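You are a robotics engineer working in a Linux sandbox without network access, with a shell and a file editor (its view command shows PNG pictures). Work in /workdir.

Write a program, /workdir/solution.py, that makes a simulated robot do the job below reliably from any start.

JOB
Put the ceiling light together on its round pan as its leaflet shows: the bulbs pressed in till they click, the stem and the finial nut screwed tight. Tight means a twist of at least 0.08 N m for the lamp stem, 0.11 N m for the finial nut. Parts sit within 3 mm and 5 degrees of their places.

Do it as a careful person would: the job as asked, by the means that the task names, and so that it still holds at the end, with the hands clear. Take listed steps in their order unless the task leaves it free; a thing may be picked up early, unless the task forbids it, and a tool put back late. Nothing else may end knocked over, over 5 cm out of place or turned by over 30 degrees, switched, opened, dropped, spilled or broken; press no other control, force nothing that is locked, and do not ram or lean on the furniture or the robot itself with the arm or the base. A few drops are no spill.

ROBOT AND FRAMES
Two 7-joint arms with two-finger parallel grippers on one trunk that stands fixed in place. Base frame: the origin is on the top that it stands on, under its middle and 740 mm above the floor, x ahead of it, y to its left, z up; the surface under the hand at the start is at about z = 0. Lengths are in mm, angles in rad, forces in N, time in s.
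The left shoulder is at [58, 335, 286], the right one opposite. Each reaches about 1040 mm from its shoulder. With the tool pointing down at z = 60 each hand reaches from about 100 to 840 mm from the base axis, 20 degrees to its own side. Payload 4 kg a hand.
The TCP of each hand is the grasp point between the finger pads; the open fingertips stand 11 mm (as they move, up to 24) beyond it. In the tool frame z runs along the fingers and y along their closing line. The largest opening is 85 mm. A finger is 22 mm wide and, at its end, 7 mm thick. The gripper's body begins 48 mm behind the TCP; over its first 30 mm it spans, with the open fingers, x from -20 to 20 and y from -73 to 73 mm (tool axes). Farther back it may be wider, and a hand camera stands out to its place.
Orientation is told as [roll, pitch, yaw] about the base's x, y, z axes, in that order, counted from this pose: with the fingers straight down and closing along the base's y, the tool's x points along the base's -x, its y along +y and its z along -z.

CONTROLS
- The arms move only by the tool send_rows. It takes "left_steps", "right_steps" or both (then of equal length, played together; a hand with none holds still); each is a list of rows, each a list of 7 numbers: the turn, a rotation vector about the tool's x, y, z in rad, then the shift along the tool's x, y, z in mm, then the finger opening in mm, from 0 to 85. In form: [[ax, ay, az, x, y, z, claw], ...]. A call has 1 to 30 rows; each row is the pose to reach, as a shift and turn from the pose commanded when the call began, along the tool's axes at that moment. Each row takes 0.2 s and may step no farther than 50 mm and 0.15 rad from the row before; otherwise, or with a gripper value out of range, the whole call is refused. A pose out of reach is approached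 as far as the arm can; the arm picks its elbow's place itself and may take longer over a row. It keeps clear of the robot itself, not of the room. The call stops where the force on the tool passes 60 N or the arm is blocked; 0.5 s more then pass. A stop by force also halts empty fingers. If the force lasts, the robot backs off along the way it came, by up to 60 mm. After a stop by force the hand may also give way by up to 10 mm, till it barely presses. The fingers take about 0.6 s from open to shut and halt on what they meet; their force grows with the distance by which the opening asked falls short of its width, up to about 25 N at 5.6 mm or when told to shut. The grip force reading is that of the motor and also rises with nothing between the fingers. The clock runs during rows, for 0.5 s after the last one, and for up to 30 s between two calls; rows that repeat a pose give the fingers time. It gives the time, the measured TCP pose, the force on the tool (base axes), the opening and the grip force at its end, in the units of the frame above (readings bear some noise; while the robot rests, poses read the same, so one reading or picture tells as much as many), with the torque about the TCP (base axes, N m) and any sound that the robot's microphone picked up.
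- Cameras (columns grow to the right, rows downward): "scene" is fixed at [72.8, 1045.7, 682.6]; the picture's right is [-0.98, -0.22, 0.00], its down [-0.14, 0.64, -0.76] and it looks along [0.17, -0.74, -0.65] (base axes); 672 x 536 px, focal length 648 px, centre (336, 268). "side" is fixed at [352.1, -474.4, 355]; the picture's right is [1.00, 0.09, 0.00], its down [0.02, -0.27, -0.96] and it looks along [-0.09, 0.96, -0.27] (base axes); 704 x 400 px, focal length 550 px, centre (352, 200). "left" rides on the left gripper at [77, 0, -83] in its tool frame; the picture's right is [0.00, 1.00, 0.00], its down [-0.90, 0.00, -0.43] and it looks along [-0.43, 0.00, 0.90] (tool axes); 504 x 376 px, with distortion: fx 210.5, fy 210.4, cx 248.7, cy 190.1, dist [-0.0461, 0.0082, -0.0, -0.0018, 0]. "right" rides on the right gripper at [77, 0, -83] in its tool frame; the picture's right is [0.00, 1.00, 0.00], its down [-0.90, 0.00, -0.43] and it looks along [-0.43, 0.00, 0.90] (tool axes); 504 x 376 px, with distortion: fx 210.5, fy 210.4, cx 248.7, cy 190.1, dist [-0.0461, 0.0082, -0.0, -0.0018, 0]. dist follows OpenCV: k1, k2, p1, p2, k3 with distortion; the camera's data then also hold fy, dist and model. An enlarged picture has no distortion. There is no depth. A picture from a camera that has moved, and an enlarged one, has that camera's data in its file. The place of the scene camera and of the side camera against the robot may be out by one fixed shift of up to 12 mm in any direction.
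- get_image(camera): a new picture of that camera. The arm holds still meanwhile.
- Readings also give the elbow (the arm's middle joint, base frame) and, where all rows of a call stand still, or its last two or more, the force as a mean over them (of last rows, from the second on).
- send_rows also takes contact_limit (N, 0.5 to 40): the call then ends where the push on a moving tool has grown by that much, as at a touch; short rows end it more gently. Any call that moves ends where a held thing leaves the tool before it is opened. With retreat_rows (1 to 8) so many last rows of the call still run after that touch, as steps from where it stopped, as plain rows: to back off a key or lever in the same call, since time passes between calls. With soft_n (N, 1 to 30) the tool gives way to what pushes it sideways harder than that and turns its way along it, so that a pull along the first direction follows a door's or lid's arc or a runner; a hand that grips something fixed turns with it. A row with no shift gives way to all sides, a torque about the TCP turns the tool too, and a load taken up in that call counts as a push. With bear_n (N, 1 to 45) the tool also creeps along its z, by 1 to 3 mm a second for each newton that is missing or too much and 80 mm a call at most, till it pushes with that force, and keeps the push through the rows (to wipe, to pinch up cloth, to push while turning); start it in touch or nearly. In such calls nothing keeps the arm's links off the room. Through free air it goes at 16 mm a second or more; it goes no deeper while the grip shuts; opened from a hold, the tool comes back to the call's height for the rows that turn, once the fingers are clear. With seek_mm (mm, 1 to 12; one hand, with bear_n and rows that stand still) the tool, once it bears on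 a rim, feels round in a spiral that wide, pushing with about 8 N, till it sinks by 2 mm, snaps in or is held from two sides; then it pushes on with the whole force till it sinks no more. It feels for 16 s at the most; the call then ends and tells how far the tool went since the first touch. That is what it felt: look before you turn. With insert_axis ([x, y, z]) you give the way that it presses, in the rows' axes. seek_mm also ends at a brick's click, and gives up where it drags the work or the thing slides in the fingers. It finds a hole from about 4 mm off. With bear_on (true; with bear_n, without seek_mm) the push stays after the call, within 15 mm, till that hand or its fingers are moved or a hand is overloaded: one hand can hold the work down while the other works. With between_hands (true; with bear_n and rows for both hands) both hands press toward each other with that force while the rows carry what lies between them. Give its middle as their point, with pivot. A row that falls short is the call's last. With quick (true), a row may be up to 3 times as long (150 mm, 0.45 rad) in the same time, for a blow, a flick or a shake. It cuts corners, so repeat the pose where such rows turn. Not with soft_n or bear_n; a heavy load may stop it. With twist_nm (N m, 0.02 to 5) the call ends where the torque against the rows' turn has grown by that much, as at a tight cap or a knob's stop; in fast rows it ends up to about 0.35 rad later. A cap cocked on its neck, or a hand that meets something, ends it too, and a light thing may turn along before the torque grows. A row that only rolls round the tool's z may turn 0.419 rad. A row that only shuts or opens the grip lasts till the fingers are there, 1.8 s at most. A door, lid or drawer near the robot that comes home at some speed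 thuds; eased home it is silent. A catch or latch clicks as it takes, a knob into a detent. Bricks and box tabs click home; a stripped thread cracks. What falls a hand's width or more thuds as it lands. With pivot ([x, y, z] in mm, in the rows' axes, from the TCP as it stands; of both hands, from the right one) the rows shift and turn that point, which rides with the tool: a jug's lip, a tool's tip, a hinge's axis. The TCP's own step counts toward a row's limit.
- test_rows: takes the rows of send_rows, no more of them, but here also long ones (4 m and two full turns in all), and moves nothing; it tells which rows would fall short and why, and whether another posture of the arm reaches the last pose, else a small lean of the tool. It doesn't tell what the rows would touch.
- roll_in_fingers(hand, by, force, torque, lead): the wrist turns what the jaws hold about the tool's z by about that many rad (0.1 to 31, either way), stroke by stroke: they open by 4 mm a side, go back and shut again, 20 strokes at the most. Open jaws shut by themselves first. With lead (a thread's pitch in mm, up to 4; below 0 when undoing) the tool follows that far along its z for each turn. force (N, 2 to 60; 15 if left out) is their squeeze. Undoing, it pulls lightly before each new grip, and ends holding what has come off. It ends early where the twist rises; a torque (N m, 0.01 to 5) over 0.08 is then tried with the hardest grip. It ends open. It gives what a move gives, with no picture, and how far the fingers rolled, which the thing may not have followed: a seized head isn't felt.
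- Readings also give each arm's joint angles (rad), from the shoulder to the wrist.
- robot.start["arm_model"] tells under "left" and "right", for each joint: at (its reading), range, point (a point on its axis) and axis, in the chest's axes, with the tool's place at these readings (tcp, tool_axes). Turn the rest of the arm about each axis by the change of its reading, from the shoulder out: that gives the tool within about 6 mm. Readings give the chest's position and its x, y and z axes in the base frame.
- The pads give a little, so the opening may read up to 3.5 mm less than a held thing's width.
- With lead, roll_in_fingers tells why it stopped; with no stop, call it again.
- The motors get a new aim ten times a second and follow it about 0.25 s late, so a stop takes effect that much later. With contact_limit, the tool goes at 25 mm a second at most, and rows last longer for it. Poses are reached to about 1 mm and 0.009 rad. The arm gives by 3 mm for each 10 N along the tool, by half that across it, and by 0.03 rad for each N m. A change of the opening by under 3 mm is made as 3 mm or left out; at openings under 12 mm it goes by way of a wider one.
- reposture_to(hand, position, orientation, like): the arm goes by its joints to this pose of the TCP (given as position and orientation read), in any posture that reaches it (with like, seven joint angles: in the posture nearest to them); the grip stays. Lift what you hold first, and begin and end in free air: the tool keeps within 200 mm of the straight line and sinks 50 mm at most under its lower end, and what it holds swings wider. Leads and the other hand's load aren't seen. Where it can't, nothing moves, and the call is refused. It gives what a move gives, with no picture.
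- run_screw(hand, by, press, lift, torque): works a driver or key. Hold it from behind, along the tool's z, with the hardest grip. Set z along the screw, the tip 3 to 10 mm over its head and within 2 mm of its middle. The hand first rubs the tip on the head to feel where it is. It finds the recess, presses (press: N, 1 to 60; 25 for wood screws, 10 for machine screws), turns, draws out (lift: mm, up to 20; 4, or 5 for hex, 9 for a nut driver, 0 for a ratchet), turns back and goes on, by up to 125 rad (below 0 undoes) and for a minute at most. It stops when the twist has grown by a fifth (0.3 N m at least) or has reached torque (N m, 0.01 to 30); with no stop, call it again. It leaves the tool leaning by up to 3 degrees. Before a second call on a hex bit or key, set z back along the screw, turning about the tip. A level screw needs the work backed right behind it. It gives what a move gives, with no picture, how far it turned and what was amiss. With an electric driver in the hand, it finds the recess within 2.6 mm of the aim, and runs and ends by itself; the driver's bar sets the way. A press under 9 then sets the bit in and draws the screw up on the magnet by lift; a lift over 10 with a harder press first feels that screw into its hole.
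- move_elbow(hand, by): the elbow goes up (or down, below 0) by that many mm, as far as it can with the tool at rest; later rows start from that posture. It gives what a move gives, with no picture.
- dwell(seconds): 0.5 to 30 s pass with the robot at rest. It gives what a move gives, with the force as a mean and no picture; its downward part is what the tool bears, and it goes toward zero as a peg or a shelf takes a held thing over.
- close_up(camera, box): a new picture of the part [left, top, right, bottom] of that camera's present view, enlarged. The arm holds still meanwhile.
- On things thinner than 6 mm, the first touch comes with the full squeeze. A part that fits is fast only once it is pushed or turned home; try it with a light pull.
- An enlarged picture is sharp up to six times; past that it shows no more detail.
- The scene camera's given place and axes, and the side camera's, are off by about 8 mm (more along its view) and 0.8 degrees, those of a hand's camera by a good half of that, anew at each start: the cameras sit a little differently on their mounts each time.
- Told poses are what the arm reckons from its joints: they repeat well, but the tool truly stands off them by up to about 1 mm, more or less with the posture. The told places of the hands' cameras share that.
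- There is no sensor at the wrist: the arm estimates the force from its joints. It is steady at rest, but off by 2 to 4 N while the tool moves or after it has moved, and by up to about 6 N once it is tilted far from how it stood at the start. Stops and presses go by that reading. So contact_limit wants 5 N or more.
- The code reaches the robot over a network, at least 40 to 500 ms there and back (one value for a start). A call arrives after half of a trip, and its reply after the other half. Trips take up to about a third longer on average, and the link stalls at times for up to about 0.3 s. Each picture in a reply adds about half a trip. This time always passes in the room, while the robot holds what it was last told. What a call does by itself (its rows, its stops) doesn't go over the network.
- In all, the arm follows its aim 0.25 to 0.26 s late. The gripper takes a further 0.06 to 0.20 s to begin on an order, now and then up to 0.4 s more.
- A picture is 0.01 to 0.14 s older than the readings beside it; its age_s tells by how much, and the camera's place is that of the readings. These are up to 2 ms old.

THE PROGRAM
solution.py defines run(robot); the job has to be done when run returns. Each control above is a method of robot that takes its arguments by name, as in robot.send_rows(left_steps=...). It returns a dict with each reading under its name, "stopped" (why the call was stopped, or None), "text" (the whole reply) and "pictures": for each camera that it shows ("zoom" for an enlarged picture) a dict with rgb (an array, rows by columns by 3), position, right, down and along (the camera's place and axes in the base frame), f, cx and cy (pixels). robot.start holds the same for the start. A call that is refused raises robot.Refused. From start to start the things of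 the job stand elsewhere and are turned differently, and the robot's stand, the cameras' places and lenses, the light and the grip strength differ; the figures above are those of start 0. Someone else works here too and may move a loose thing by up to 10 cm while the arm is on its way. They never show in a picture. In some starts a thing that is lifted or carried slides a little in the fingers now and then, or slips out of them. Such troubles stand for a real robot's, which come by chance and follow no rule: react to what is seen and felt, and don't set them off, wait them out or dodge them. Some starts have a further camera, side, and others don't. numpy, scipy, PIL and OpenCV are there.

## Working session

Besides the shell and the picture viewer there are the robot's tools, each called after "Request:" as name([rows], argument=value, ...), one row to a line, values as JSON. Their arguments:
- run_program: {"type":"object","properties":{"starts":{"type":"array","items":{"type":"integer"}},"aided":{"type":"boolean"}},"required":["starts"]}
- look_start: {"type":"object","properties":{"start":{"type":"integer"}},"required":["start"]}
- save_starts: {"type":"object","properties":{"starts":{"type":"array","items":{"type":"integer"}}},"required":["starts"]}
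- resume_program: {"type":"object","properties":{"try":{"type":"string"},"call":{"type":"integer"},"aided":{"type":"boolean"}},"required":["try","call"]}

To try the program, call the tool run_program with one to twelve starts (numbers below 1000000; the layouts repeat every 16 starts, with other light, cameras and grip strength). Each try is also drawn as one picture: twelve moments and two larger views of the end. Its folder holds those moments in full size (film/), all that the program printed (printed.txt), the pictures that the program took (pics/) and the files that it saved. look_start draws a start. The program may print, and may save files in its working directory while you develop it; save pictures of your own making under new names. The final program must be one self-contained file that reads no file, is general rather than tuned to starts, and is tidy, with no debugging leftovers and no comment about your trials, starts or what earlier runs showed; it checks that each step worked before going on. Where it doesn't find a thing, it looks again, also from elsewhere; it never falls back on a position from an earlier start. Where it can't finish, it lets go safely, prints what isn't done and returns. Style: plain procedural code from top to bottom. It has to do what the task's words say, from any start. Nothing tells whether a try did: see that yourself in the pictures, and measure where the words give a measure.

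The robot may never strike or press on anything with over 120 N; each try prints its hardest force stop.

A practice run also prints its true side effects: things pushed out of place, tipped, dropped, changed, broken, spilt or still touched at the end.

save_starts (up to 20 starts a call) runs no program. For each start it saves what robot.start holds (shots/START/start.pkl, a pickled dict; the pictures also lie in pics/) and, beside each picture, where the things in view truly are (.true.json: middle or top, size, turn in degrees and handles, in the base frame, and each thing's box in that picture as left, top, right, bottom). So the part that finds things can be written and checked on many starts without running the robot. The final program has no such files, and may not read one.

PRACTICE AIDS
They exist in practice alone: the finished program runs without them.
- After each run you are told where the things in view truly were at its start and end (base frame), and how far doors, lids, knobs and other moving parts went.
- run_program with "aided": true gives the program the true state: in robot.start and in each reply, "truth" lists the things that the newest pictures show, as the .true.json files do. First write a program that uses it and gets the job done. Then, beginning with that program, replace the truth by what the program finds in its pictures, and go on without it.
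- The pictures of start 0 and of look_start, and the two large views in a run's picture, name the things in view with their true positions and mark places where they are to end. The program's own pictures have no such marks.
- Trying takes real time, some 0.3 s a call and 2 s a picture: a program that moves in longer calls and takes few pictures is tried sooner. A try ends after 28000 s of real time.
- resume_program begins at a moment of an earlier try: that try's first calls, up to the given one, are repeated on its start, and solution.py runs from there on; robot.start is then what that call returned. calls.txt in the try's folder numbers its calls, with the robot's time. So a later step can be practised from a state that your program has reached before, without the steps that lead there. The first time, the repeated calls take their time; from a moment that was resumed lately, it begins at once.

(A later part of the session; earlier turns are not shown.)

```bash
cd /workdir && sed -n 621,1170p solution.py
```

```text
    return frame(position, turn(EZ * yaw))


def rolled(pose, angle):
    return pose @ frame(np.zeros(3), turn(EZ * angle))


def tip_of(width):
    """How far the fingertips stand beyond the TCP."""
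    return 24.2 - 13 * ((width / 2 - 5) / 37.5) ** 2


# ---------------------------------------------------------------- finding things on the table
# The plan is a grid of cells on the table: its rows run along x, its columns along y.

CELL = 2.0
CORNER = np.array([-100.0, -960.0])
PLAN = (460, 1000)


def plan_to_pixels(view, z):
    cells = [[0, CELL, CORNER[0]], [CELL, 0, CORNER[1]], [0, 0, z], [0, 0, 1]]
    lens = [[view["f"], 0, view["centre"][0]], [0, view["f"], view["centre"][1]], [0, 0, 1]]
    return lens @ inverse(view["camera"])[:3] @ cells


def on_plan(view, image, z):
    flags = cv2.WARP_INVERSE_MAP | cv2.INTER_LINEAR
    return cv2.warpPerspective(image, plan_to_pixels(view, z), PLAN[::-1], flags=flags)


def cells_of(points):
    cells = np.clip(np.rint((points[..., :2] - CORNER) / CELL).astype(int), 0, np.array(PLAN) - 1)
    return cells[..., 0], cells[..., 1]


def mean_plan(views, z, layer_of):
    """The mean of the views' layers on the plan, each where the view shows the plane at height z."""
    total, count = 0, np.zeros(PLAN, np.float32)
    for view in views:
        seen = cv2.erode(on_plan(view, np.ones(view["colour"].shape[:2], np.uint8), z), np.ones((5, 5)))
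        total = total + np.atleast_3d(layer_of(view)) * seen[..., None]
        count += seen
    return total / np.maximum(count, 1)[..., None]


def add_table_colour(views):
    """Notes in each view the colour that the table has for its camera."""
    for hand in {view["hand"] for view in views}:
        own = [view for view in views if view["hand"] == hand]
        logs = np.log(np.vstack([view["colour"][::6, ::6].reshape(-1, 3) for view in own]) + 4)
        table = np.median(logs[logs.mean(1) > np.quantile(logs.mean(1), 0.4)], 0)
        for view in own:
            view["table"] = table


def tints(view):
    """Per pixel, how much lighter, warmer and greener than the table it is."""
    mixes = np.array([[1 / 3, 1 / 3, 1 / 3], [1, 0, -1], [-0.6, 1, -0.4]])
    return cv2.transform(np.log(view["colour"] + 4) - view["table"], mixes)


def edge_plan(views, z):
    return mean_plan(views, z, lambda view: edge_directions(on_plan(view, view["colour"], z)))


def match_plan(edges, outline):
    """Per cell, how well the plan's edges agree with a level outline about it."""
    half = np.ceil(abs(outline[:, :2]).max(0) / CELL).astype(int) + 4
    kernel = np.zeros((*(2 * half + 1), 2), np.float32)
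    angle = 2 * np.arctan2(-outline[:, 4], outline[:, 3])
    cells = np.rint(outline[:, :2] / CELL).astype(int) + half
    np.add.at(kernel, tuple(cells.T), np.stack([np.cos(angle), np.sin(angle)], 1))
    kernel = cv2.GaussianBlur(kernel, (0, 0), 0.8) / len(outline)
    return sum(cv2.filter2D(edges[..., k], -1, kernel[..., k], borderType=cv2.BORDER_CONSTANT) for k in (0, 1))


def blob_plan(layer, radius):
    """Per cell, how much a round patch about it stands out from its surroundings."""
    return cv2.GaussianBlur(layer, (0, 0), 0.6 * radius / CELL) - cv2.GaussianBlur(layer, (0, 0), 1.8 * radius / CELL)


def peaks(score, count, gap):
    """The places of the highest scores, a gap apart."""
    score, places = score.copy(), []
    for _ in range(count):
        row, column = np.unravel_index(score.argmax(), PLAN)
        places.append(vec(*(CORNER + CELL * vec(row, column)), 0))
        cv2.circle(score, (int(column), int(row)), int(gap / CELL), float(score.min()), -1)
    return places


def views_of(views, point, count=6):
    """The views that show the point, the nearest first."""
    showing = [view for view in views if inside(view, project(view, point), 12)]
    return sorted(showing, key=lambda view: norm(view["camera"][:3, 3] - point))[:count]


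def all_round(count):
    return np.arange(count) * 2 * np.pi / count


def hints(kind, views):
    """Per cell, a sign of a part of that kind; and the ways in which it may rest with that sign at the origin."""
    if kind == "bulb":
        tint = mean_plan(views, 12, lambda view: np.clip(on_plan(view, tints(view), 12), -0.8, 0.8))
        return blob_plan(0.5 * tint[..., 0] + tint[..., 1] + 3 * tint[..., 2], 12), \
            [lying(10.5 * EZ, a) @ frame(-43 * EZ) for a in all_round(24)]
    if kind == "finial":
        tint = mean_plan(views, 12, lambda view: np.clip(on_plan(view, tints(view), 12), -1.2, 0))
        ways = [(12.6, 0), (15.5, 0.65)] if kind in LAST else [(12.6, 0)]    # after a fall it may rest on its nose
        rests = [lying(z * EZ, a, dip) @ frame(-15 * EZ) for z, dip in ways for a in all_round(24)]
        return blob_plan(-tint[..., 0], 14), rests + [np.eye(4)]
    if kind == "dome":
        tint = mean_plan(views, 50, lambda view: np.clip(on_plan(view, tints(view), 50), 0, 0.4))
        neck = np.vstack([circle(19.6, 0, 200), circle(5.54, 0, 200)])
        return 3 * blob_plan(tint[..., 0], 70) + match_plan(edge_plan(views, 118), neck), [np.eye(4)]
    z, radius, foot, turns = {"pan": (19.7, 96.3, 0, 90), "reflector": (2, 74.45, 0, 72), "ring": (7, 21.1, 0, 1),
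                              "stem": (91, 10.7, 6, 1)}[kind]
    return match_plan(edge_plan(views, z), circle(radius, 0, 400)), [standing(foot * EZ, a) for a in all_round(turns)]


def right_colour(kind, pose, views):
    """Bulbs are pale yellow, the stem is steel, the ring and the nut are dark bronze."""
    radius, z, low, high = {"bulb": (4, 43, (-0.3, -1, 0), (9, 0.7, 1)), "stem": (3, 68, (-9, -1, -1), (9, 0.5, 0.08)),
                            "finial": (5, 14, (-9, 0.03, -1), (-0.25, 0.55, 0.08)),
                            "ring": (17, 7, (-9, 0.03, -1), (-0.25, 0.55, 0.08))}.get(kind, (0, 0, -9, 9))
    spots = apply(pose, circle(radius, z, 12)[:, :3])
    tint = np.median(np.vstack([sample(tints(view), project(view, spots)) for view in views]), 0)
    return ((low < tint) & (tint < high)).all()


def find_near(kind, views, poses):
    """The pose close to one of the given ones that suits a part of that kind best, and its score."""
    outline_of = lamp_outline if kind == "pan" else PARTS[kind]["outline"]
    near = views_of(views, np.mean(poses, 0)[:3, 3] + (kind in ("dome", "stem")) * 80 * EZ)
    if not near:
        return poses[0], 0
    pose, _ = search_part(near, outline_of, poses, grid(steps(4, 2), steps(4, 2), [0, 4, 8]), 2.0)
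    about, spin = (frame(pose[:3, 3]), (0, 0, 0.05)) if pose[2, 2] > 0.7 else (pose @ frame(25 * EZ), (0.1, 0.1, 0))
    pose, _ = fit_part(near, outline_of, pose, about, (3, 3, 3), spin, (4, 3, 2))
    return pose, search_part(near, outline_of, [pose], np.zeros((1, 3)), 1.0)[1] * right_colour(kind, pose, near)


def find(kind, views, heights):
    """Poses where a part of that kind seems to rest, away from what has those heights, each with a score."""
    signs, poses = hints(kind, views)
    signs[heights >= (4 if kind == "ring" else 15)] = signs.min()
    places = peaks(signs, 3 if len(poses) > 60 else 10, 20)
    return [find_near(kind, views, [shifted(pose, place) for pose in poses]) for place in places]


def find_seated(kind, views):
    """The same for a part that has dropped onto its own seat."""
    if kind != ORDER[len(FITTED)] or norm(LAST[kind][:2] - ROOM["pan"][:2, 3]) > radius_of("pan"):
        return []
    poses = ROOM["pan"] @ seats(kind)[:6 if kind == "bulb" else 1]
    return [find_near(kind, views, [shifted(pose, -4 * EZ)]) for pose in poses]


def find_fallen(kind, views, heights):
    """The same for a part that has fallen where it was last held and may lean on something; a long one in any way."""
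    outline_of, half, found = PARTS[kind]["outline"], length_of(kind) / 2, []
    around, box = views_of(views, LAST[kind] + 30 * EZ), grid(steps(160, 4), steps(160, 4), steps(160, 8))
    for dip in steps(1.5, 0.125)[:None if kind in LYING else 4]:
        centre, reach = LAST[kind] + (19 + half * abs(np.sin(dip))) * EZ, 160 if abs(dip) < 0.3 else 90
        nearby = box[norm(box) < reach]
        for a in all_round(int(50 * np.cos(dip)) + 1):
            pose = lying(centre, a, dip) @ frame(-half * EZ)
            shifts = nearby[abs(nearby @ pose[2, :3]) < 16] @ pose[:3, :3].T
            pose, _ = search_part(around, lambda eye: outline_of(eye)[::3], [pose], shifts, 2.5)
            about = pose @ frame(half * EZ)
            near = views_of(views, about[:3, 3])
            if len(near) > 2 and heights[cells_of(about[:3, 3])] < max(15, about[2, 3] - 20):
                pose, _ = fit_part(near, outline_of, pose, about, (3, 3, 5), (0.1, 0.1, 0), (6, 4, 3, 2))
                if right_colour(kind, pose, near):
                    turns = [rolled(pose, roll) for roll in all_round(120 if kind == "reflector" else 1)]
                    pose, score = search_part(near, outline_of, turns, np.zeros((1, 3)), 1.0)
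                    found.append((pose, score - 0.08))
    return found


def find_leaflets(views):
    edges, yaws, found = edge_plan(views, 0), steps(0.12, 0.015), []
    foot = line((0, -210, 0), (0, 210, 0), 400)
    scores = np.array([match_plan(edges, placed(standing(np.zeros(3), yaw), foot)) for yaw in yaws])
    for place in peaks(scores.max(0), 16, 60):
        pose = standing(place, yaws[scores[(slice(None), *cells_of(place))].argmax()])
        near = [view for view in views if inside(view, project(view, placed(pose, foot)[::20, :3])).any()]
        shifts = grid(steps(4, 2), steps(60, 2), [0]) @ pose[:3, :3].T
        found.append(search_part(near, leaflet_outline, [pose], shifts, 1.5))
    return [pose for pose, score in found
            if score > 0.57 and all(score >= rival or norm(pose[:3, 3] - other[:3, 3]) > 300 for other, rival in found)]


# ---------------------------------------------------------------- the map of the table

def seen_of(solids, occluders, eye):
    """The edges of the solids (kind, pose) that neither they nor the occluders hide from the eye."""
    edges = np.vstack([placed(pose, PARTS[kind]["outline"](apply(inverse(pose), eye))) for kind, pose in solids])
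    for kind, pose in occluders:
        back = inverse(pose)
        edges = placed(pose, unhidden([placed(back, edges)], PARTS[kind]["profile"], apply(back, eye)))
    return edges


def lamp_outline(eye):
    return seen_of([("pan", np.eye(4))] + FITTED, FITTED, eye)


def part_points(kind, pose):
    return apply(pose, surface(PARTS[kind]["profile"], 1.5))


def lamp_points():
    return [part_points(kind, ROOM["pan"] @ seat) for kind, seat in [("pan", np.eye(4))] + FITTED]


def leaflet_points(pose):
    points = grid(np.arange(0, 195, 1.5), steps(212, 1.5), [0.0])
    points[:, 2] = np.minimum(265, 5 + 1.755 * points[:, 0])
    return apply(pose, points)


def trunk_points():
    column = surface([(0, 50), (340, 50)], 1.9)
    return [column + shoulder(hand) * vec(1, 1, 0) for hand in HANDS] + [column]


def raised(heights, solids):
    heights = heights.copy()
    for points in solids:
        np.maximum.at(heights, cells_of(points), points[:, 2])
    return cv2.morphologyEx(heights, cv2.MORPH_CLOSE, np.ones((2, 2)))


def swollen(heights, margin):
    return cv2.dilate(heights, cv2.getStructuringElement(cv2.MORPH_ELLIPSE, [2 * round(margin / CELL) + 1] * 2))


def heights_without(thing=None):
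    """The height of what stands on each cell."""
    if "clutter" not in ROOM:
        return np.zeros(PLAN, np.float32)
    others = [part_points(*other.values()) for other in LOOSE if other is not thing]
    return raised(ROOM["clutter"], lamp_points() + others)


def clutter_heights(views, known):
    """Heights of what looks unlike the table from every side and is none of the known solids."""
    for view in views:
        tint, unknown = tints(view), np.ones(view["colour"].shape[:2], np.uint8)
        for points in known:
            pixels = np.clip(project(view, points[::len(points) // 2000 + 1]), -9999, 9999)
            cv2.fillConvexPoly(unknown, cv2.convexHull(pixels.astype(np.int32)), 0)
        sharp = cv2.morphologyEx(tint[..., 0], cv2.MORPH_GRADIENT, np.ones((3, 3))) > 0.25
        odd = ((norm(tint[..., 1:] * vec(1, 2)) > 0.25) | (tint[..., 0] < -0.85) | sharp).astype(np.uint8)
        odd, unknown = cv2.morphologyEx(odd, cv2.MORPH_CLOSE, np.ones((9, 9))), cv2.erode(unknown, np.ones((11, 11)))
        view["odd"] = np.dstack([odd * unknown, unknown])
    levels, slices = (2, 8, 14, 20, 27, 35, 45, 60, 80, 100), []
    for z in levels[:-1]:
        odd, unknown = mean_plan(views, z, lambda view: on_plan(view, np.float32(view["odd"]), z)).transpose(2, 0, 1)
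        slices.append(odd > 0.85 * unknown + 0.02)
    heights, labels = np.zeros(PLAN, np.float32), cv2.connectedComponents(slices[0].astype(np.uint8))[1]
    for solid, top in zip(np.logical_and.accumulate(slices), levels[1:]):
        narrowed = cv2.erode((slices[0] & ~solid).astype(np.uint8), np.ones((4, 4)))    # a thing ends where it narrows
        heights[solid & ~np.isin(labels, labels[narrowed > 0])] = top
    lightness = mean_plan(views, 0, lambda view: on_plan(view, tints(view)[..., 0], 0))[100:300, :, 0]
    heights[:, np.quantile(lightness, 0.7, axis=0) < -0.5] = 8                          # beyond the table's edge
    return cv2.erode(heights, np.ones((3, 3)))


def distinct(kind, found, least):
    """The poses of the finds that score enough and don't overlap, the best first."""
    poses = []
    for pose, score in sorted(found, key=lambda item: -item[1]):
        if score > least and all(norm(middle(kind, pose) - middle(kind, other)) > 19 for other in poses):
            poses.append(pose)
    return poses


def best_finds(kind, views, count, heights):
    """Up to count finds of that kind; if one that has been handled isn't clearly seen, it may have fallen."""
    found, least = find(kind, views, heights), PARTS[kind]["score"]
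    if kind in LAST:
        found += find_seated(kind, views)
        if len(distinct(kind, found, least + 0.07)) < count:
            found += find_fallen(kind, views, heights)
    return distinct(kind, found, least)[:count]


def find_pan(views):
    poses = best_finds("pan", views, 1, np.zeros(PLAN))
    if not poses:
        raise Trouble("the pan wasn't seen")
    ROOM.update(pan=at_height(poses[0], ROOM["pan"][2, 3]) if FITTED else poses[0], lost=False)


def map_table(views, wanted):
    """Finds the pan, the wanted parts and whatever else is in the way."""
    find_pan(views)
    fixed, LOOSE[:] = trunk_points() + [leaflet_points(pose) for pose in find_leaflets(views)], []
    for kind in sorted(set(wanted), key=list(PARTS).index):
        taken = [part_points(*thing.values()) for thing in LOOSE if (kind, thing["kind"]) != ("ring", "bulb")]
        heights = raised(np.zeros(PLAN, np.float32), fixed + taken + lamp_points()[1:])
        LOOSE.extend({"kind": kind, "pose": pose} for pose in best_finds(kind, views, wanted.count(kind), heights))
    known = fixed + lamp_points() + [part_points(*thing.values()) for thing in LOOSE]
    ROOM["clutter"] = raised(clutter_heights(views, known), fixed)


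# ---------------------------------------------------------------- choosing hands, grips and ways

LEANS = (0, 0.12, -0.12, 0.25, -0.25, 0.42, -0.42, 0.62, -0.62)
# Per kind that may lie: its axis's height then, and the places along it for the pads, each with the width there.
LYING = {"bulb": dict(rest=10.5, anchors={21: 21, 32: 21, 44: 21, 54: 21}),
         "finial": dict(rest=12.6, anchors={-2: 23, 12: 26}),
         "stem": dict(rest=9.5, anchors={43: 12, 73: 22})}


def hand_points(width):
    """Points on the gripper, its camera and the wrist, in the tool frame."""
    w, t, points = width / 2, tip_of(width), []
    fingers = [((-6, w, t - 3), (6, w + 7, t)), ((-11, w, t - 37), (11, w + 7, t - 3)),
               ((-8, w, t - 42), (8, w + 13, t - 7)), ((-14, w, t - 56), (14, w + 31, t - 42))]
    body = [((-20, 0, -100), (20, 70, -52)), ((-38, 0, -200), (38, 38, -100)), ((-57, 0, -122), (-32, 15, -84)),
            ((62, 0, -116), (98, 15, -84)), ((35, 0, -175), (78, 48, -135)), ((-50, 0, -360), (50, 50, -200))]
    for low, high in fingers + body:
        counts = (vec(*high) - low) / (7 + (t - high[2]) / 8)
        points.append(grid(*[np.linspace(a, b, int(count) + 2) for a, b, count in zip(low, high, counts)]))
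    points = np.vstack(points)
    return np.vstack([points, points * vec(1, -1, 1)])


def overlap(heights, poses, points, margins=0):
    """For each pose, how deep the points (lowered by their margins) reach into the heights."""
    spots = points @ poses[:, :3, :3].transpose(0, 2, 1) + poses[:, None, :3, 3]
    return (heights[cells_of(spots)] + margins - spots[..., 2]).max(1)


def strain(hand, poses, rise=45):
    """The cost of each pose for the arm, with a straight way down to it from that much higher."""
    least = np.minimum(ease(hand, poses), ease(hand, shifted(poses, rise * EZ)))
    return np.where(least >= 0, 1.5 * (1 - least) ** 2, np.inf) + 0.05 * abs(lean_and_twist(hand, poses)[1])


def cost(hand, poses, widths, heights, rise=45):
    """The cost of each pose for the arm, for the room that the opened hand has there and for earlier failures there."""
    flat, widths = poses.reshape(-1, 4, 4), np.broadcast_to(widths, poses.shape[:-2]).ravel()
    total, tight, loose = strain(hand, flat, rise), swollen(heights, 2), swollen(heights, 8)
    for width in np.unique(widths):
        points = hand_points(width + PLAY)
        margins = np.clip(-points[:, 2] / 5, 0, 14)
        for some in np.array_split(np.flatnonzero(np.isfinite(total) & (widths == width)), len(total) // 2000 + 1):
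            deep, near = overlap(tight, flat[some], points, margins / 3), overlap(loose, flat[some], points, margins)
            total[some] += np.where(deep > 0, 8 + deep / 2, 0) + np.clip(near / 10, 0, 1.2)
    for missed in MISSED:
        offsets = inverse(missed) @ flat
        total += 3 * ((norm(offsets[:, :3, 3]) < 15) & (abs(offsets[:, 1, 1]) > 0.9))
    return total.reshape(poses.shape[:-2])


def is_lying(pose):
    return pose[2, 2] < 0.8


def levelled(pose):
    """The pose; if the part lies, rolled so that its x is level."""
    return rolled(pose, np.arctan2(-pose[2, 0], pose[2, 1])) if is_lying(pose) else pose


def upright_grips(kind):
    """Tool poses in the part's frame for a grip along its axis, what each costs, and the width gripped."""
    grips, part = [], PARTS[kind]
    for lean, side in grid(LEANS[:1 if kind in SCREWED else None], all_round(24)):
        x = np.clip(18 * lean, -7, 7)
        tips = pointing_down((part["floor"] + (11 - abs(x)) * abs(np.sin(lean))) * EZ, side, lean)
        grips.append((tips @ frame(-vec(x, 0, tip_of(part["width"]))), 2.5 * abs(lean), part["width"]))
    return [np.array(column) for column in zip(*grips)]


def lying_grips(kind):
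    """The same for a lying part, across it or end to end; the first grip is the one for handing it over."""
    grips, part, length = [], LYING[kind], length_of(kind)
    holds = [(anchor, side, width, 0) for anchor, width in part["anchors"].items() for side in (np.pi, 0)]
    holds += [(length / 2, side, length, 1) for side in (np.pi / 2, -np.pi / 2) if length < 70]
    for anchor, side, width, extra in holds:
        for lean, roll in [(lean, 0) for lean in LEANS] + [(0, roll) for roll in (0.22, -0.22) if not extra]:
            z = 1.7 - part["rest"] + 9 * abs(np.sin(lean)) + (width / 2 + 10) * abs(roll)
            tips = inverse(rolled(lying(np.zeros(3), 0), -roll)) @ pointing_down(vec(anchor, 0, z), side, lean)
            grips.append((backed(tips, tip_of(width)), extra + 2.5 * abs(lean) + 6 * abs(roll), width))
    return [np.array(column) for column in zip(*grips)]


def seats(kind):
    """The poses in the pan's frame where the part may go."""
    z = SEATS[kind]["z"] * EZ
    if kind == "bulb":
        free = [socket for socket in SOCKETS if all(norm(socket[:2] - seat[:2, 3]) > 9 for _, seat in FITTED)]
        return np.array([standing(socket + z, yaw) for socket in free for yaw in all_round(2)])
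    return np.array([standing(z, yaw) for yaw in all_round(1 if kind == "reflector" else 24)])


def seat_costs(hand, kind, grips, heights):
    """For each seat and each grip, the cost of putting the part there."""
    rise = SEATS[kind]["rise"]
    return cost(hand, ROOM["pan"] @ seats(kind)[:, None] @ grips, PARTS[kind]["width"], heights, rise)


def room_around(heights, places):
    """How far the bare table reaches around each place."""
    return cv2.distanceTransform((heights < 1).astype(np.uint8), cv2.DIST_L2, 5)[cells_of(places)] * CELL


def free_spots(kind, pose, heights):
    """Poses in which the part can be put down on bare table."""
    places = grid(np.arange(180.0, 480, 10), steps(420, 10), [0])
    spare = room_around(heights, places) - max(radius_of(kind), length_of(kind) / 2 * is_lying(pose))
    best = [np.argmax(np.where(abs(places[:, 1] - y) < 50, np.minimum(spare, 45) - abs(places[:, 0] - 330) / 20, -99))
            for y in steps(400, 100)]
    places = [places[k] for k in best if spare[k] > 12]
    if is_lying(pose):
        middles = [lying(place + LYING[kind]["rest"] * EZ, a) for place in places for a in all_round(12)]
        return [backed(spot, length_of(kind) / 2) for spot in middles]
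    return [standing(place, a) for place in places + [pose[:3, 3]] * int(pose[2, 3] < 3) for a in all_round(12)]


def handier_place(hand):
    """The small shift of the pan, over bare table, that lets a hand stand plumb over it at ease; mostly none."""
    shifts = np.array([np.zeros(3)] + [radius * level(a) for radius in (20, 30, 38) for a in all_round(24)])
    grips, total = upright_grips("stem")[0], []
    stems = [thing["pose"] @ grips for thing in LOOSE if thing["kind"] == "stem"]
    plumb = ROOM["pan"] @ seats("stem")[0] @ grips
    for arm in HANDS:
        relay = 2.5 * any(np.isinf(strain(arm, stem)).all() for stem in stems)
        total.append([relay + strain(arm, shifted(plumb, shift), 60).min() for shift in shifts])
    heights = raised(ROOM["clutter"], [part_points(*thing.values()) for thing in LOOSE])
    possible = room_around(heights, ROOM["pan"][:3, 3] + shifts) > radius_of("pan") + 4
    possible &= ease(hand, np.array([shifted(AIM[hand], shift) for shift in shifts])) > 0
    return shifts[np.argmin(np.where(possible | (norm(shifts) == 0), np.min(total, 0) + norm(shifts) / 40, np.inf))]


def plan(thing):
    """The cost, hand, grip and width for taking the part, and a spot to put it first if that makes the job easier."""
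    kind, pose, heights = thing["kind"], thing["pose"], heights_without(thing)
    grips, extra, widths = upright_grips(kind)
    onward = np.array([seat_costs(hand, kind, grips, heights).min(0) + extra for hand in HANDS])
    if is_lying(pose):
        (grips, extra, widths), pose = lying_grips(kind), levelled(pose)
        onward = np.where(np.arange(len(grips)) == 0, onward.min(1)[::-1, None], np.inf)
    here = np.array([cost(hand, pose @ grips, widths, heights) for hand in HANDS])
    total, spots = [here + onward], []
    if total[0].min() > 2:
        spots = free_spots(kind, pose, heights)
    if spots:
        there = np.stack([cost(hand, np.array(spots)[:, None] @ grips, widths, heights) for hand in HANDS], 1)
        total += list(2.5 + here + extra + there + (there + onward).min((1, 2), keepdims=True))
    way, hand, grip = np.unravel_index(np.argmin(total), np.shape(total))
    return np.min(total), HANDS[hand], grips[grip], widths[grip], ([None] + spots)[way]


# ---------------------------------------------------------------- getting about

def lift_needed(hand, poses, heights):
    """For each pose, how much higher the hand and its load must be to pass well clear of the heights."""
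    points = hand_points(CLAW[hand])
    if hand in LOAD:
        points = np.vstack([points, apply(LOAD[hand]["pose"], surface(PARTS[LOAD[hand]["kind"]]["profile"], 12))])
    return np.maximum(overlap(swollen(heights, 24), poses, points) + 25, 0)


def travel(robot, hand, goal):
    """Up, across and down to the goal, high enough to clear all that stands on the way."""
    start = AIM[hand]
    way = np.array([at_height(pose, 0) for pose in [start] + across(hand, start, goal)])
    z = max(start[2, 3], goal[2, 3], min(lift_needed(hand, way, np.maximum(heights_without(), 110)).max(), 330))
    sweep = abs(heading(goal[:3, 3] - shoulder(hand)) - heading(start[:3, 3] - shoulder(hand)))
    for leg in np.array_split(way[1:], 1 + int(sweep / 1.3)):
        unwind(robot, hand, z)
        onward = [within_reach(hand, at_height(pose, z)) for pose in leg]
        move(robot, hand, *way_to(hand, at_height(AIM[hand], z)), *onward)
    unwind(robot, hand, z)
    move(robot, hand, *way_to(hand, goal))


def park(robot, hand):
    rest = pointing_down(vec(260, 700 * SIDE[hand], 330), 0.9 * SIDE[hand])
    if norm(AIM[hand][:3, 3] - rest[:3, 3]) > 20:
        travel(robot, hand, rest)


def calibrate(robot, hand):
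    set_claw(robot, hand, 85.0)
    for x, y in ((440, 200), (380, 330), (400, 50), (330, 480)):
        travel(robot, hand, pointing_down(vec(x, y * SIDE[hand], 270), 0.0, -0.55))
        if measure_mount(hand, gripper_pictures(robot, hand)):
            return park(robot, hand)
    raise Trouble(f"the {hand} camera couldn't make out its own fingers")


def survey(robot, shift):
    """Pictures of the whole table, taken by the empty hands."""
    views, hands = [], [hand for hand in HANDS if hand not in LOAD]
    for hand in HANDS:
        park(robot, hand)
    for hand in hands:
        ys = [680, 450, 225, 0, -225][:5 if len(hands) == 1 else 4 if hand == "left" else 3]
        for x, y in [(230, y) for y in ys] + [(480, y) for y in ys[::-1]]:
            travel(robot, hand, pointing_down(vec(x, y * SIDE[hand], 300) + shift, 0.0))
            views += [picture_of(robot, hand, box) for box in ((0, 0, 292, 218), (212, 0, 504, 218))]
        park(robot, hand)
    add_table_colour(views)
    return views


# ---------------------------------------------------------------- close looks

def look_at(robot, hand, kind, pose):
    if kind == "dome":
        return look(robot, hand, apply(pose, length_of(kind) * EZ), 70)
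    size = max(2 * radius_of(kind), length_of(kind) * (0.7 if kind == "stem" else 1))
    return look(robot, hand, middle(kind, pose), 20 + 1.2 * size)


def turned_about(pose, about, spin):
    return about @ frame(np.zeros(3), turn(spin)) @ inverse(about) @ pose


def glass_shows(view, pose):
    """How much yellower the picture is at a bulb's glass than at its cap."""
    cap, glass = np.log(sample(view["colour"], project(view, apply(pose, np.outer((17, 42), EZ)))) + 4) @ vec(0, 1, -1)
    return glass - cap


def sight_part(robot, hand, kind, pose):
    """The pose of a part that rests near the given one, from a close look."""
    view, outline_of, about = look_at(robot, hand, kind, pose), PARTS[kind]["outline"], frame(middle(kind, pose))
    wide, narrow, found = grid(steps(8, 0.8), steps(8, 0.8), [0]), grid(steps(4, 0.8), steps(4, 0.8), [0]), []
    if is_lying(pose):
        rests = [pose]
        if kind == "finial" and pose[2, 2] < -0.3:    # from afar, one that lies flat can seem to rest on its nose
            flat = at_height(lying(about[:3, 3], heading(pose[:3, 2])), LYING[kind]["rest"])
            rests.append(backed(flat, length_of(kind) / 2))
        for rest, end in product(rests, (0, np.pi)):
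            turns = [turned_about(rest, about, EZ * (end + a)) for a in steps(0.2, 0.05)]
            start, _ = search_part([view], outline_of, turns, wide, 3.0)
            found.append(search_part([view], outline_of, [rolled(start, a) for a in all_round(24)[:12]], narrow, 3.0))
        pose = max(found, key=lambda item: item[1] + (kind == "bulb") * glass_shows(view, item[0]))[0]
        about, depth = levelled(pose) @ frame(length_of(kind) / 2 * EZ), kind != "stem"    # a thin shaft tells no depth
        shift, spin = (2, 1.5 * depth, 2), (0.03 * depth, 0.05, 0.1)
    else:
```

Request:
run_program(starts=[213,214,215,216,217,218])

```text
start 213: the program ran to its end; ended at 1352 s after 638 calls; force stops 0; side effects: none; picture: runs/044_start213/film.png
truly, at the start (base frame, mm): lamp pan middle [275.0, 439.0, 15.0], turned -93.0 degrees; reflector middle [197.0, 197.0, 20.0], turned 98.0 degrees; dome shade middle [258.0, 726.0, 59.0], turned -6.0 degrees; trim ring middle [337.0, 250.0, 4.0], turned -26.0 degrees; light bulb middle [462.0, 363.0, 11.0], turned 102.0 degrees; light bulb middle [414.0, 73.0, 11.0], turned 18.0 degrees; light bulb middle [469.0, 308.0, 11.0], turned 152.0 degrees; lamp stem middle [433.0, 425.0, 68.0], turned -100.0 degrees; finial nut middle [426.0, 756.0, 13.0], turned 57.0 degrees; sign post middle [355.0, 30.0, 47.0], turned -90.0 degrees; zero tile middle [359.0, -58.0, 38.0], turned -90.0 degrees; ball cap middle [270.0, 25.0, 18.0], turned -90.0 degrees; nine tile middle [359.0, -110.0, 38.0], turned -90.0 degrees; five tile middle [359.0, -162.0, 38.0], turned -90.0 degrees; bulb block middle [420.0, 260.0, 9.0], turned -90.0 degrees; leaflet middle [613.0, 456.0, 133.0], turned -92.0 degrees
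truly, at the end (base frame, mm): lamp pan middle [275.0, 439.0, 15.0], turned -93.0 degrees; reflector middle [275.0, 439.0, 28.0], turned -93.0 degrees; dome shade middle [275.0, 440.0, 67.0], turned -45.0 degrees; trim ring middle [275.0, 439.0, 130.0], turned 21.0 degrees; light bulb middle [232.0, 441.0, 50.0], turned -93.0 degrees; light bulb middle [298.0, 475.0, 50.0], turned -89.0 degrees; light bulb middle [294.0, 401.0, 50.0], turned -90.0 degrees; lamp stem middle [275.0, 439.0, 79.0], turned -83.0 degrees; finial nut middle [275.0, 439.0, 153.0], turned 48.0 degrees; six tile middle [359.0, -422.0, 38.0], turned -90.0 degrees
Setback: the dome slipped out of the left hand
Setback: the finial slipped out of the right hand

start 214: the program ran to its end; ended at 1209 s after 558 calls; force stops 0; side effects: none; picture: runs/044_start214/film.png
truly, at the start (base frame, mm): lamp pan middle [305.0, 10.0, 15.0], turned -90.0 degrees; reflector middle [252.0, -265.0, 20.0], turned -73.0 degrees; dome shade middle [345.0, 254.0, 59.0], turned -137.0 degrees; trim ring middle [143.0, -60.0, 4.0], turned 6.0 degrees; light bulb middle [466.0, -211.0, 11.0], turned -19.0 degrees; light bulb middle [150.0, -52.0, 19.0], turned -86.0 degrees; light bulb middle [499.0, -123.0, 10.0], turned 40.0 degrees; lamp stem middle [472.0, -16.0, 68.0], turned -108.0 degrees; finial nut middle [464.0, 51.0, 13.0], turned 96.0 degrees; bulb block middle [420.0, -190.0, 9.0], turned -90.0 degrees; leaflet middle [619.0, 10.0, 133.0], turned -90.0 degrees; stem block middle [472.0, -16.0, 13.0], turned -108.0 degrees; sign post middle [355.0, -420.0, 47.0], turned -90.0 degrees; ball cap middle [270.0, -425.0, 18.0], turned -90.0 degrees; zero tile middle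 [359.0, -508.0, 38.0], turned -90.0 degrees; nine tile middle [359.0, -560.0, 38.0], turned -90.0 degrees
truly, at the end (base frame, mm): lamp pan middle [305.0, 10.0, 15.0], turned -92.0 degrees; reflector middle [305.0, 11.0, 28.0], turned -92.0 degrees; dome shade middle [305.0, 10.0, 67.0], turned -169.0 degrees; trim ring middle [305.0, 10.0, 130.0], turned 41.0 degrees; light bulb middle [262.0, 12.0, 50.0], turned 87.0 degrees; light bulb middle [328.0, 47.0, 50.0], turned -92.0 degrees; light bulb middle [325.0, -28.0, 50.0], turned -92.0 degrees; lamp stem middle [305.0, 10.0, 79.0], turned -108.0 degrees; finial nut middle [305.0, 10.0, 153.0], turned 96.0 degrees; two tile middle [359.0, -716.0, 38.0], turned -90.0 degrees; dollar tile middle [359.0, -664.0, 38.0], turned -90.0 degrees; zero tile middle [359.0, -768.0, 38.0], turned -90.0 degrees; sign plinth middle [250.0, -690.0, 19.0], turned -90.0 degrees; five tile middle [359.0, -612.0, 38.0], turned -90.0 degrees; three tile middle [359.0, -820.0, 38.0], turned -90.0 degrees; tile rack middle [360.0, -690.0, 8.0], turned -90.0 degrees
Setback: the left arm stopped on its way: row 1 (row 1: joint 4 at its end (1 is at the shoulder); short by 23.0 mm and 0.0 rad)
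Setback: the hands didn't meet at the bulb
Setback: the hands didn't meet at the bulb

start 215: the program ran to its end; ended at 1165 s after 513 calls; force stops 0; side effects: none; picture: runs/044_start215/film.png
truly, at the start (base frame, mm): lamp pan middle [286.0, 137.0, 15.0], turned -92.0 degrees; reflector middle [267.0, -174.0, 20.0], turned -96.0 degrees; dome shade middle [263.0, 366.0, 59.0], turned -11.0 degrees; trim ring middle [446.0, 150.0, 4.0], turned 66.0 degrees; light bulb middle [521.0, -158.0, 11.0], turned 57.0 degrees; light bulb middle [357.0, -47.0, 11.0], turned -174.0 degrees; light bulb middle [101.0, 80.0, 11.0], turned 90.0 degrees; lamp stem middle [469.0, 38.0, 68.0], turned -81.0 degrees; finial nut middle [429.0, 311.0, 13.0], turned -30.0 degrees; bulb block middle [420.0, -90.0, 9.0], turned -90.0 degrees; stem block middle [469.0, 38.0, 13.0], turned -81.0 degrees; leaflet middle [611.0, 132.0, 133.0], turned -89.0 degrees; sign post middle [355.0, -320.0, 47.0], turned -90.0 degrees; ball cap middle [270.0, -325.0, 18.0], turned -90.0 degrees
truly, at the end (base frame, mm): lamp pan middle [286.0, 138.0, 15.0], turned -92.0 degrees; reflector middle [286.0, 138.0, 28.0], turned -92.0 degrees; dome shade middle [287.0, 136.0, 67.0], turned -73.0 degrees; trim ring middle [286.0, 138.0, 130.0], turned 52.0 degrees; light bulb middle [309.0, 174.0, 50.0], turned -92.0 degrees; light bulb middle [306.0, 99.0, 50.0], turned -92.0 degrees; light bulb middle [243.0, 139.0, 50.0], turned 87.0 degrees; lamp stem middle [286.0, 138.0, 79.0], turned -67.0 degrees; finial nut middle [286.0, 138.0, 153.0], turned 94.0 degrees; three tile middle [360.0, -720.0, 38.0], turned -90.0 degrees; zero tile middle [360.0, -668.0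, 38.0], turned -90.0 degrees; six tile middle [360.0, -772.0, 38.0], turned -90.0 degrees; two tile middle [360.0, -616.0, 38.0], turned -90.0 degrees; sign plinth middle [250.0, -590.0, 19.0], turned -90.0 degrees; dollar tile middle [360.0, -564.0, 38.0], turned -90.0 degrees; tile rack middle [360.0, -590.0, 8.0], turned -90.0 degrees
Setback: the left hand didn't get hold of the reflector

start 216: the program ran to its end; ended at 1031 s after 404 calls; force stops 0; side effects: none; picture: runs/044_start216/film.png
truly, at the start (base frame, mm): lamp pan middle [263.0, 149.0, 15.0], turned -89.0 degrees; reflector middle [151.0, -169.0, 20.0], turned 59.0 degrees; dome shade middle [276.0, 365.0, 59.0], turned -173.0 degrees; trim ring middle [472.0, 382.0, 4.0], turned 91.0 degrees; light bulb middle [333.0, -242.0, 11.0], turned -156.0 degrees; light bulb middle [467.0, -255.0, 11.0], turned -67.0 degrees; light bulb middle [290.0, -80.0, 11.0], turned 24.0 degrees; lamp stem middle [444.0, 40.0, 68.0], turned -85.0 degrees; finial nut middle [449.0, 277.0, 13.0], turned -38.0 degrees; bulb block middle [420.0, -90.0, 9.0], turned -90.0 degrees; stem block middle [444.0, 40.0, 13.0], turned -85.0 degrees; leaflet middle [614.0, 58.0, 133.0], turned -90.0 degrees; sign post middle [355.0, -320.0, 47.0], turned -90.0 degrees; ball cap middle [270.0, -325.0, 18.0], turned -90.0 degrees
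truly, at the end (base frame, mm): lamp pan middle [263.0, 148.0, 15.0], turned -91.0 degrees; reflector middle [263.0, 149.0, 28.0], turned -91.0 degrees; dome shade middle [265.0, 147.0, 67.0], turned 130.0 degrees; trim ring middle [264.0, 148.0, 130.0], turned 49.0 degrees; light bulb middle [220.0, 149.0, 50.0], turned 88.0 degrees; light bulb middle [286.0, 185.0, 50.0], turned -90.0 degrees; light bulb middle [284.0, 111.0, 50.0], turned 89.0 degrees; lamp stem middle [263.0, 148.0, 79.0], turned -84.0 degrees; finial nut middle [263.0, 149.0, 153.0], turned 110.0 degrees; three tile middle [359.0, -720.0, 38.0], turned -90.0 degrees; zero tile middle [359.0, -668.0, 38.0], turned -90.0 degrees; six tile middle [359.0, -772.0, 38.0], turned -90.0 degrees; two tile middle [359.0, -616.0, 38.0], turned -90.0 degrees; sign plinth middle [250.0, -590.0, 19.0], turned -90.0 degrees; dollar tile middle [359.0, -564.0, 38.0], turned -90.0 degrees; tile rack middle [360.0, -590.0, 8.0], turned -90.0 degrees

start 217: the program ran to its end; ended at 1142 s after 462 calls; force stops 0; side effects: none; picture: runs/044_start217/film.png
truly, at the start (base frame, mm): lamp pan middle [298.0, 422.0, 15.0], turned -79.0 degrees; reflector middle [249.0, 135.0, 20.0], turned -178.0 degrees; dome shade middle [230.0, 684.0, 59.0], turned 39.0 degrees; trim ring middle [466.0, 484.0, 4.0], turned 78.0 degrees; light bulb middle [259.0, 268.0, 11.0], turned 173.0 degrees; light bulb middle [414.0, 39.0, 11.0], turned 30.0 degrees; light bulb middle [366.0, 234.0, 11.0], turned -176.0 degrees; lamp stem middle [471.0, 339.0, 68.0], turned -101.0 degrees; finial nut middle [489.0, 679.0, 13.0], turned 33.0 degrees; sign post middle [355.0, -20.0, 47.0], turned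 -90.0 degrees; zero tile middle [359.0, -108.0, 38.0], turned -90.0 degrees; ball cap middle [270.0, -25.0, 18.0], turned -90.0 degrees; nine tile middle [359.0, -160.0, 38.0], turned -90.0 degrees; bulb block middle [420.0, 210.0, 9.0], turned -90.0 degrees; leaflet middle [613.0, 364.0, 133.0], turned -90.0 degrees; five tile middle [359.0, -212.0, 38.0], turned -90.0 degrees
truly, at the end (base frame, mm): lamp pan middle [299.0, 422.0, 15.0], turned -81.0 degrees; reflector middle [300.0, 422.0, 28.0], turned -81.0 degrees; dome shade middle [299.0, 423.0, 67.0], turned 3.0 degrees; trim ring middle [299.0, 422.0, 130.0], turned 62.0 degrees; light bulb middle [326.0, 389.0, 50.0], turned -80.0 degrees; light bulb middle [257.0, 415.0, 50.0], turned -80.0 degrees; light bulb middle [314.0, 462.0, 50.0], turned -80.0 degrees; lamp stem middle [299.0, 422.0, 79.0], turned -73.0 degrees; finial nut middle [299.0, 422.0, 153.0], turned -118.0 degrees; six tile middle [359.0, -472.0, 38.0], turned -90.0 degrees; three tile middle [359.0, -420.0, 38.0], turned -90.0 degrees

start 218: the program ran to its end; ended at 1134 s after 455 calls; force stops 0; side effects: none; picture: runs/044_start218/film.png
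truly, at the start (base frame, mm): lamp pan middle [223.0, 467.0, 15.0], turned 175.0 degrees; reflector middle [259.0, 210.0, 20.0], turned -7.0 degrees; dome shade middle [196.0, 746.0, 59.0], turned 156.0 degrees; trim ring middle [448.0, 612.0, 4.0], turned -72.0 degrees; light bulb middle [395.0, 730.0, 11.0], turned 31.0 degrees; light bulb middle [613.0, 285.0, 11.0], turned -25.0 degrees; light bulb middle [478.0, 192.0, 11.0], turned 77.0 degrees; lamp stem middle [468.0, 477.0, 68.0], turned -91.0 degrees; finial nut middle [404.0, 437.0, 13.0], turned -147.0 degrees; sign post middle [355.0, 80.0, 47.0], turned -90.0 degrees; zero tile middle [359.0, -8.0, 38.0], turned -90.0 degrees; leaflet middle [613.0, 537.0, 133.0], turned -90.0 degrees; stem block middle [468.0, 477.0, 13.0], turned -91.0 degrees; nine tile middle [359.0, -60.0, 38.0], turned -90.0 degrees; ball cap middle [270.0, 75.0, 18.0], turned -90.0 degrees; five tile middle [359.0, -112.0, 38.0], turned -90.0 degrees
truly, at the end (base frame, mm): lamp pan middle [233.0, 478.0, 15.0], turned 175.0 degrees; reflector middle [234.0, 479.0, 28.0], turned 175.0 degrees; dome shade middle [234.0, 478.0, 67.0], turned 124.0 degrees; trim ring middle [233.0, 478.0, 130.0], turned -48.0 degrees; light bulb middle [194.0, 460.0, 50.0], turned -5.0 degrees; light bulb middle [268.0, 453.0, 50.0], turned -5.0 degrees; light bulb middle [237.0, 521.0, 50.0], turned -5.0 degrees; lamp stem middle [233.0, 478.0, 79.0], turned -64.0 degrees; finial nut middle [233.0, 478.0, 153.0], turned -114.0 degrees; stem block middle [468.0, 477.0, 13.0], turned -91.0 degrees; six tile middle [359.0, -372.0, 38.0], turned -90.0 degrees
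```

View /workdir/runs/044_start213/film.png

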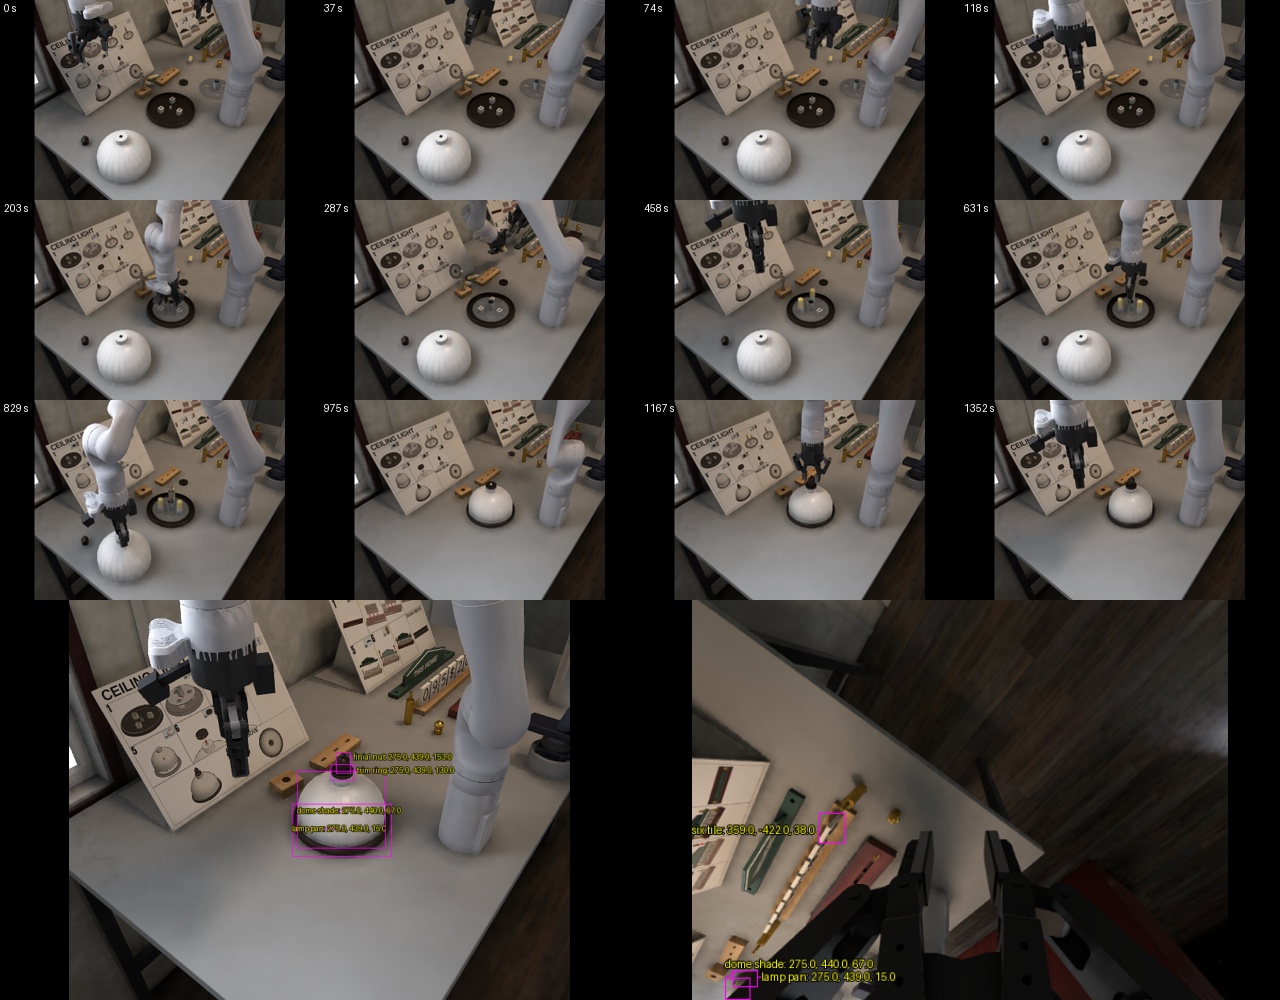

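View /workdir/runs/044_start214/film.png

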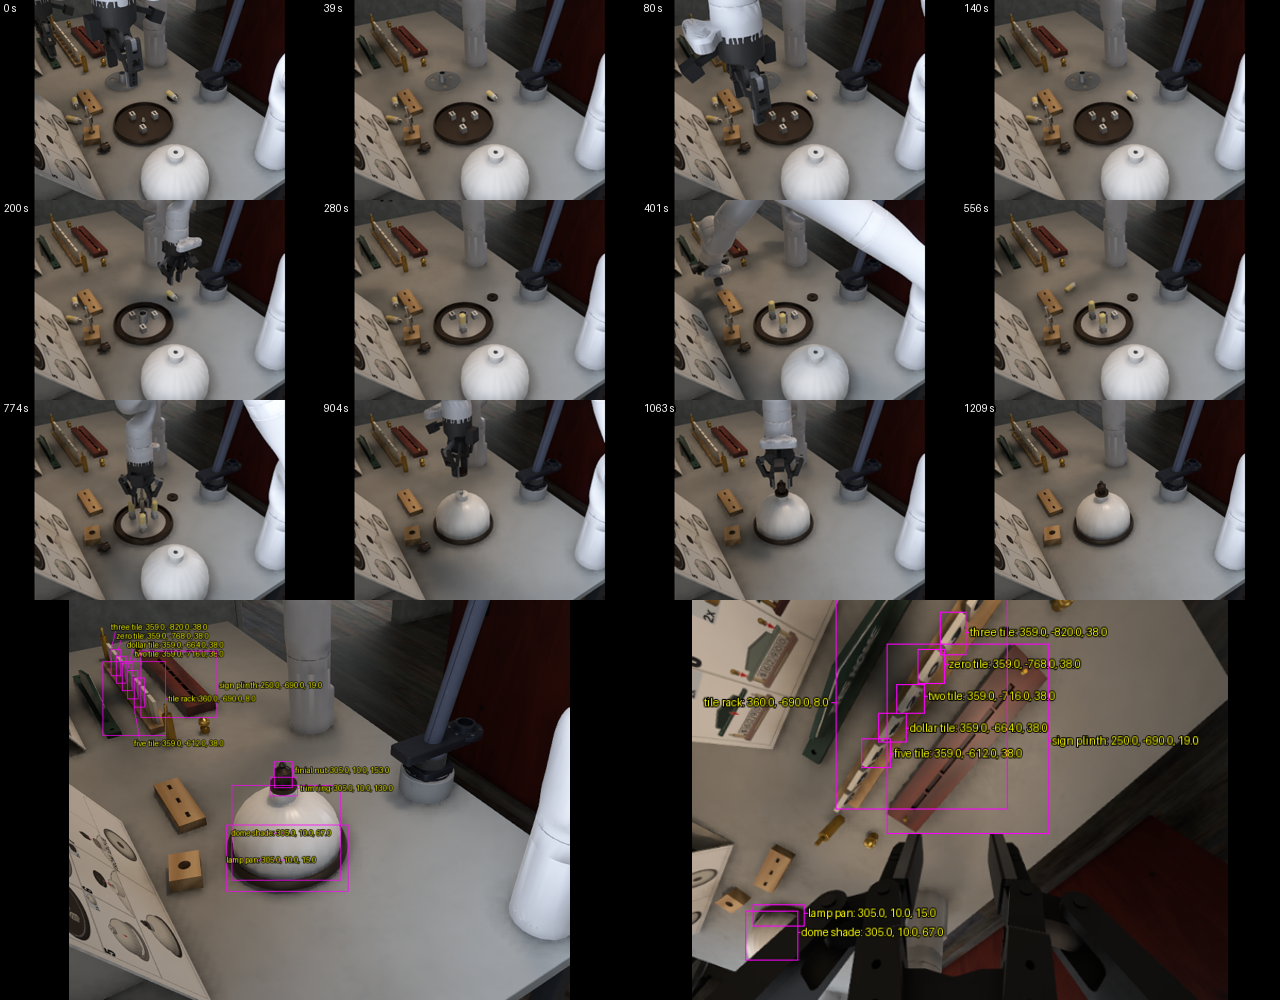

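```bash
cd /workdir && cmp solution.py runs/044_start213/solution.py && cmp solution.py runs/043_start203/solution.py && echo same file; grep -n "open(\|np.load\|pickle\|truth\|imwrite" solution.py; cat runs/043_start*/printed.txt runs/044_start*/printed.txt | sed 's/left\|right/X/' | sort | uniq -c | sort -rn; grep -L Setback runs/043_start*/printed.txt runs/044_start*/printed.txt
```

```text
same file
      3 Setback: the reflector slipped out of the X hand
      3 Setback: the finial didn't go down into its place
      3 Setback: the bulb didn't go down into its place
      2 Setback: the hands didn't meet at the bulb
      1 Setback: the finial slipped out of the X hand
      1 Setback: the dome slipped out of the X hand
      1 Setback: the X hand met something on its way down to the bulb
      1 Setback: the X hand didn't get hold of the reflector
      1 Setback: the X hand didn't get hold of the finial
      1 Setback: the X arm stopped on its way: row 1 (row 1: joint 4 at its end (1 is at the shoulder); short by 23.0 mm and 0.0 rad)
      1 Setback: no ring was seen
runs/043_start203/printed.txt
runs/043_start211/printed.txt
runs/044_start216/printed.txt
runs/044_start217/printed.txt
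runs/044_start218/printed.txt
```

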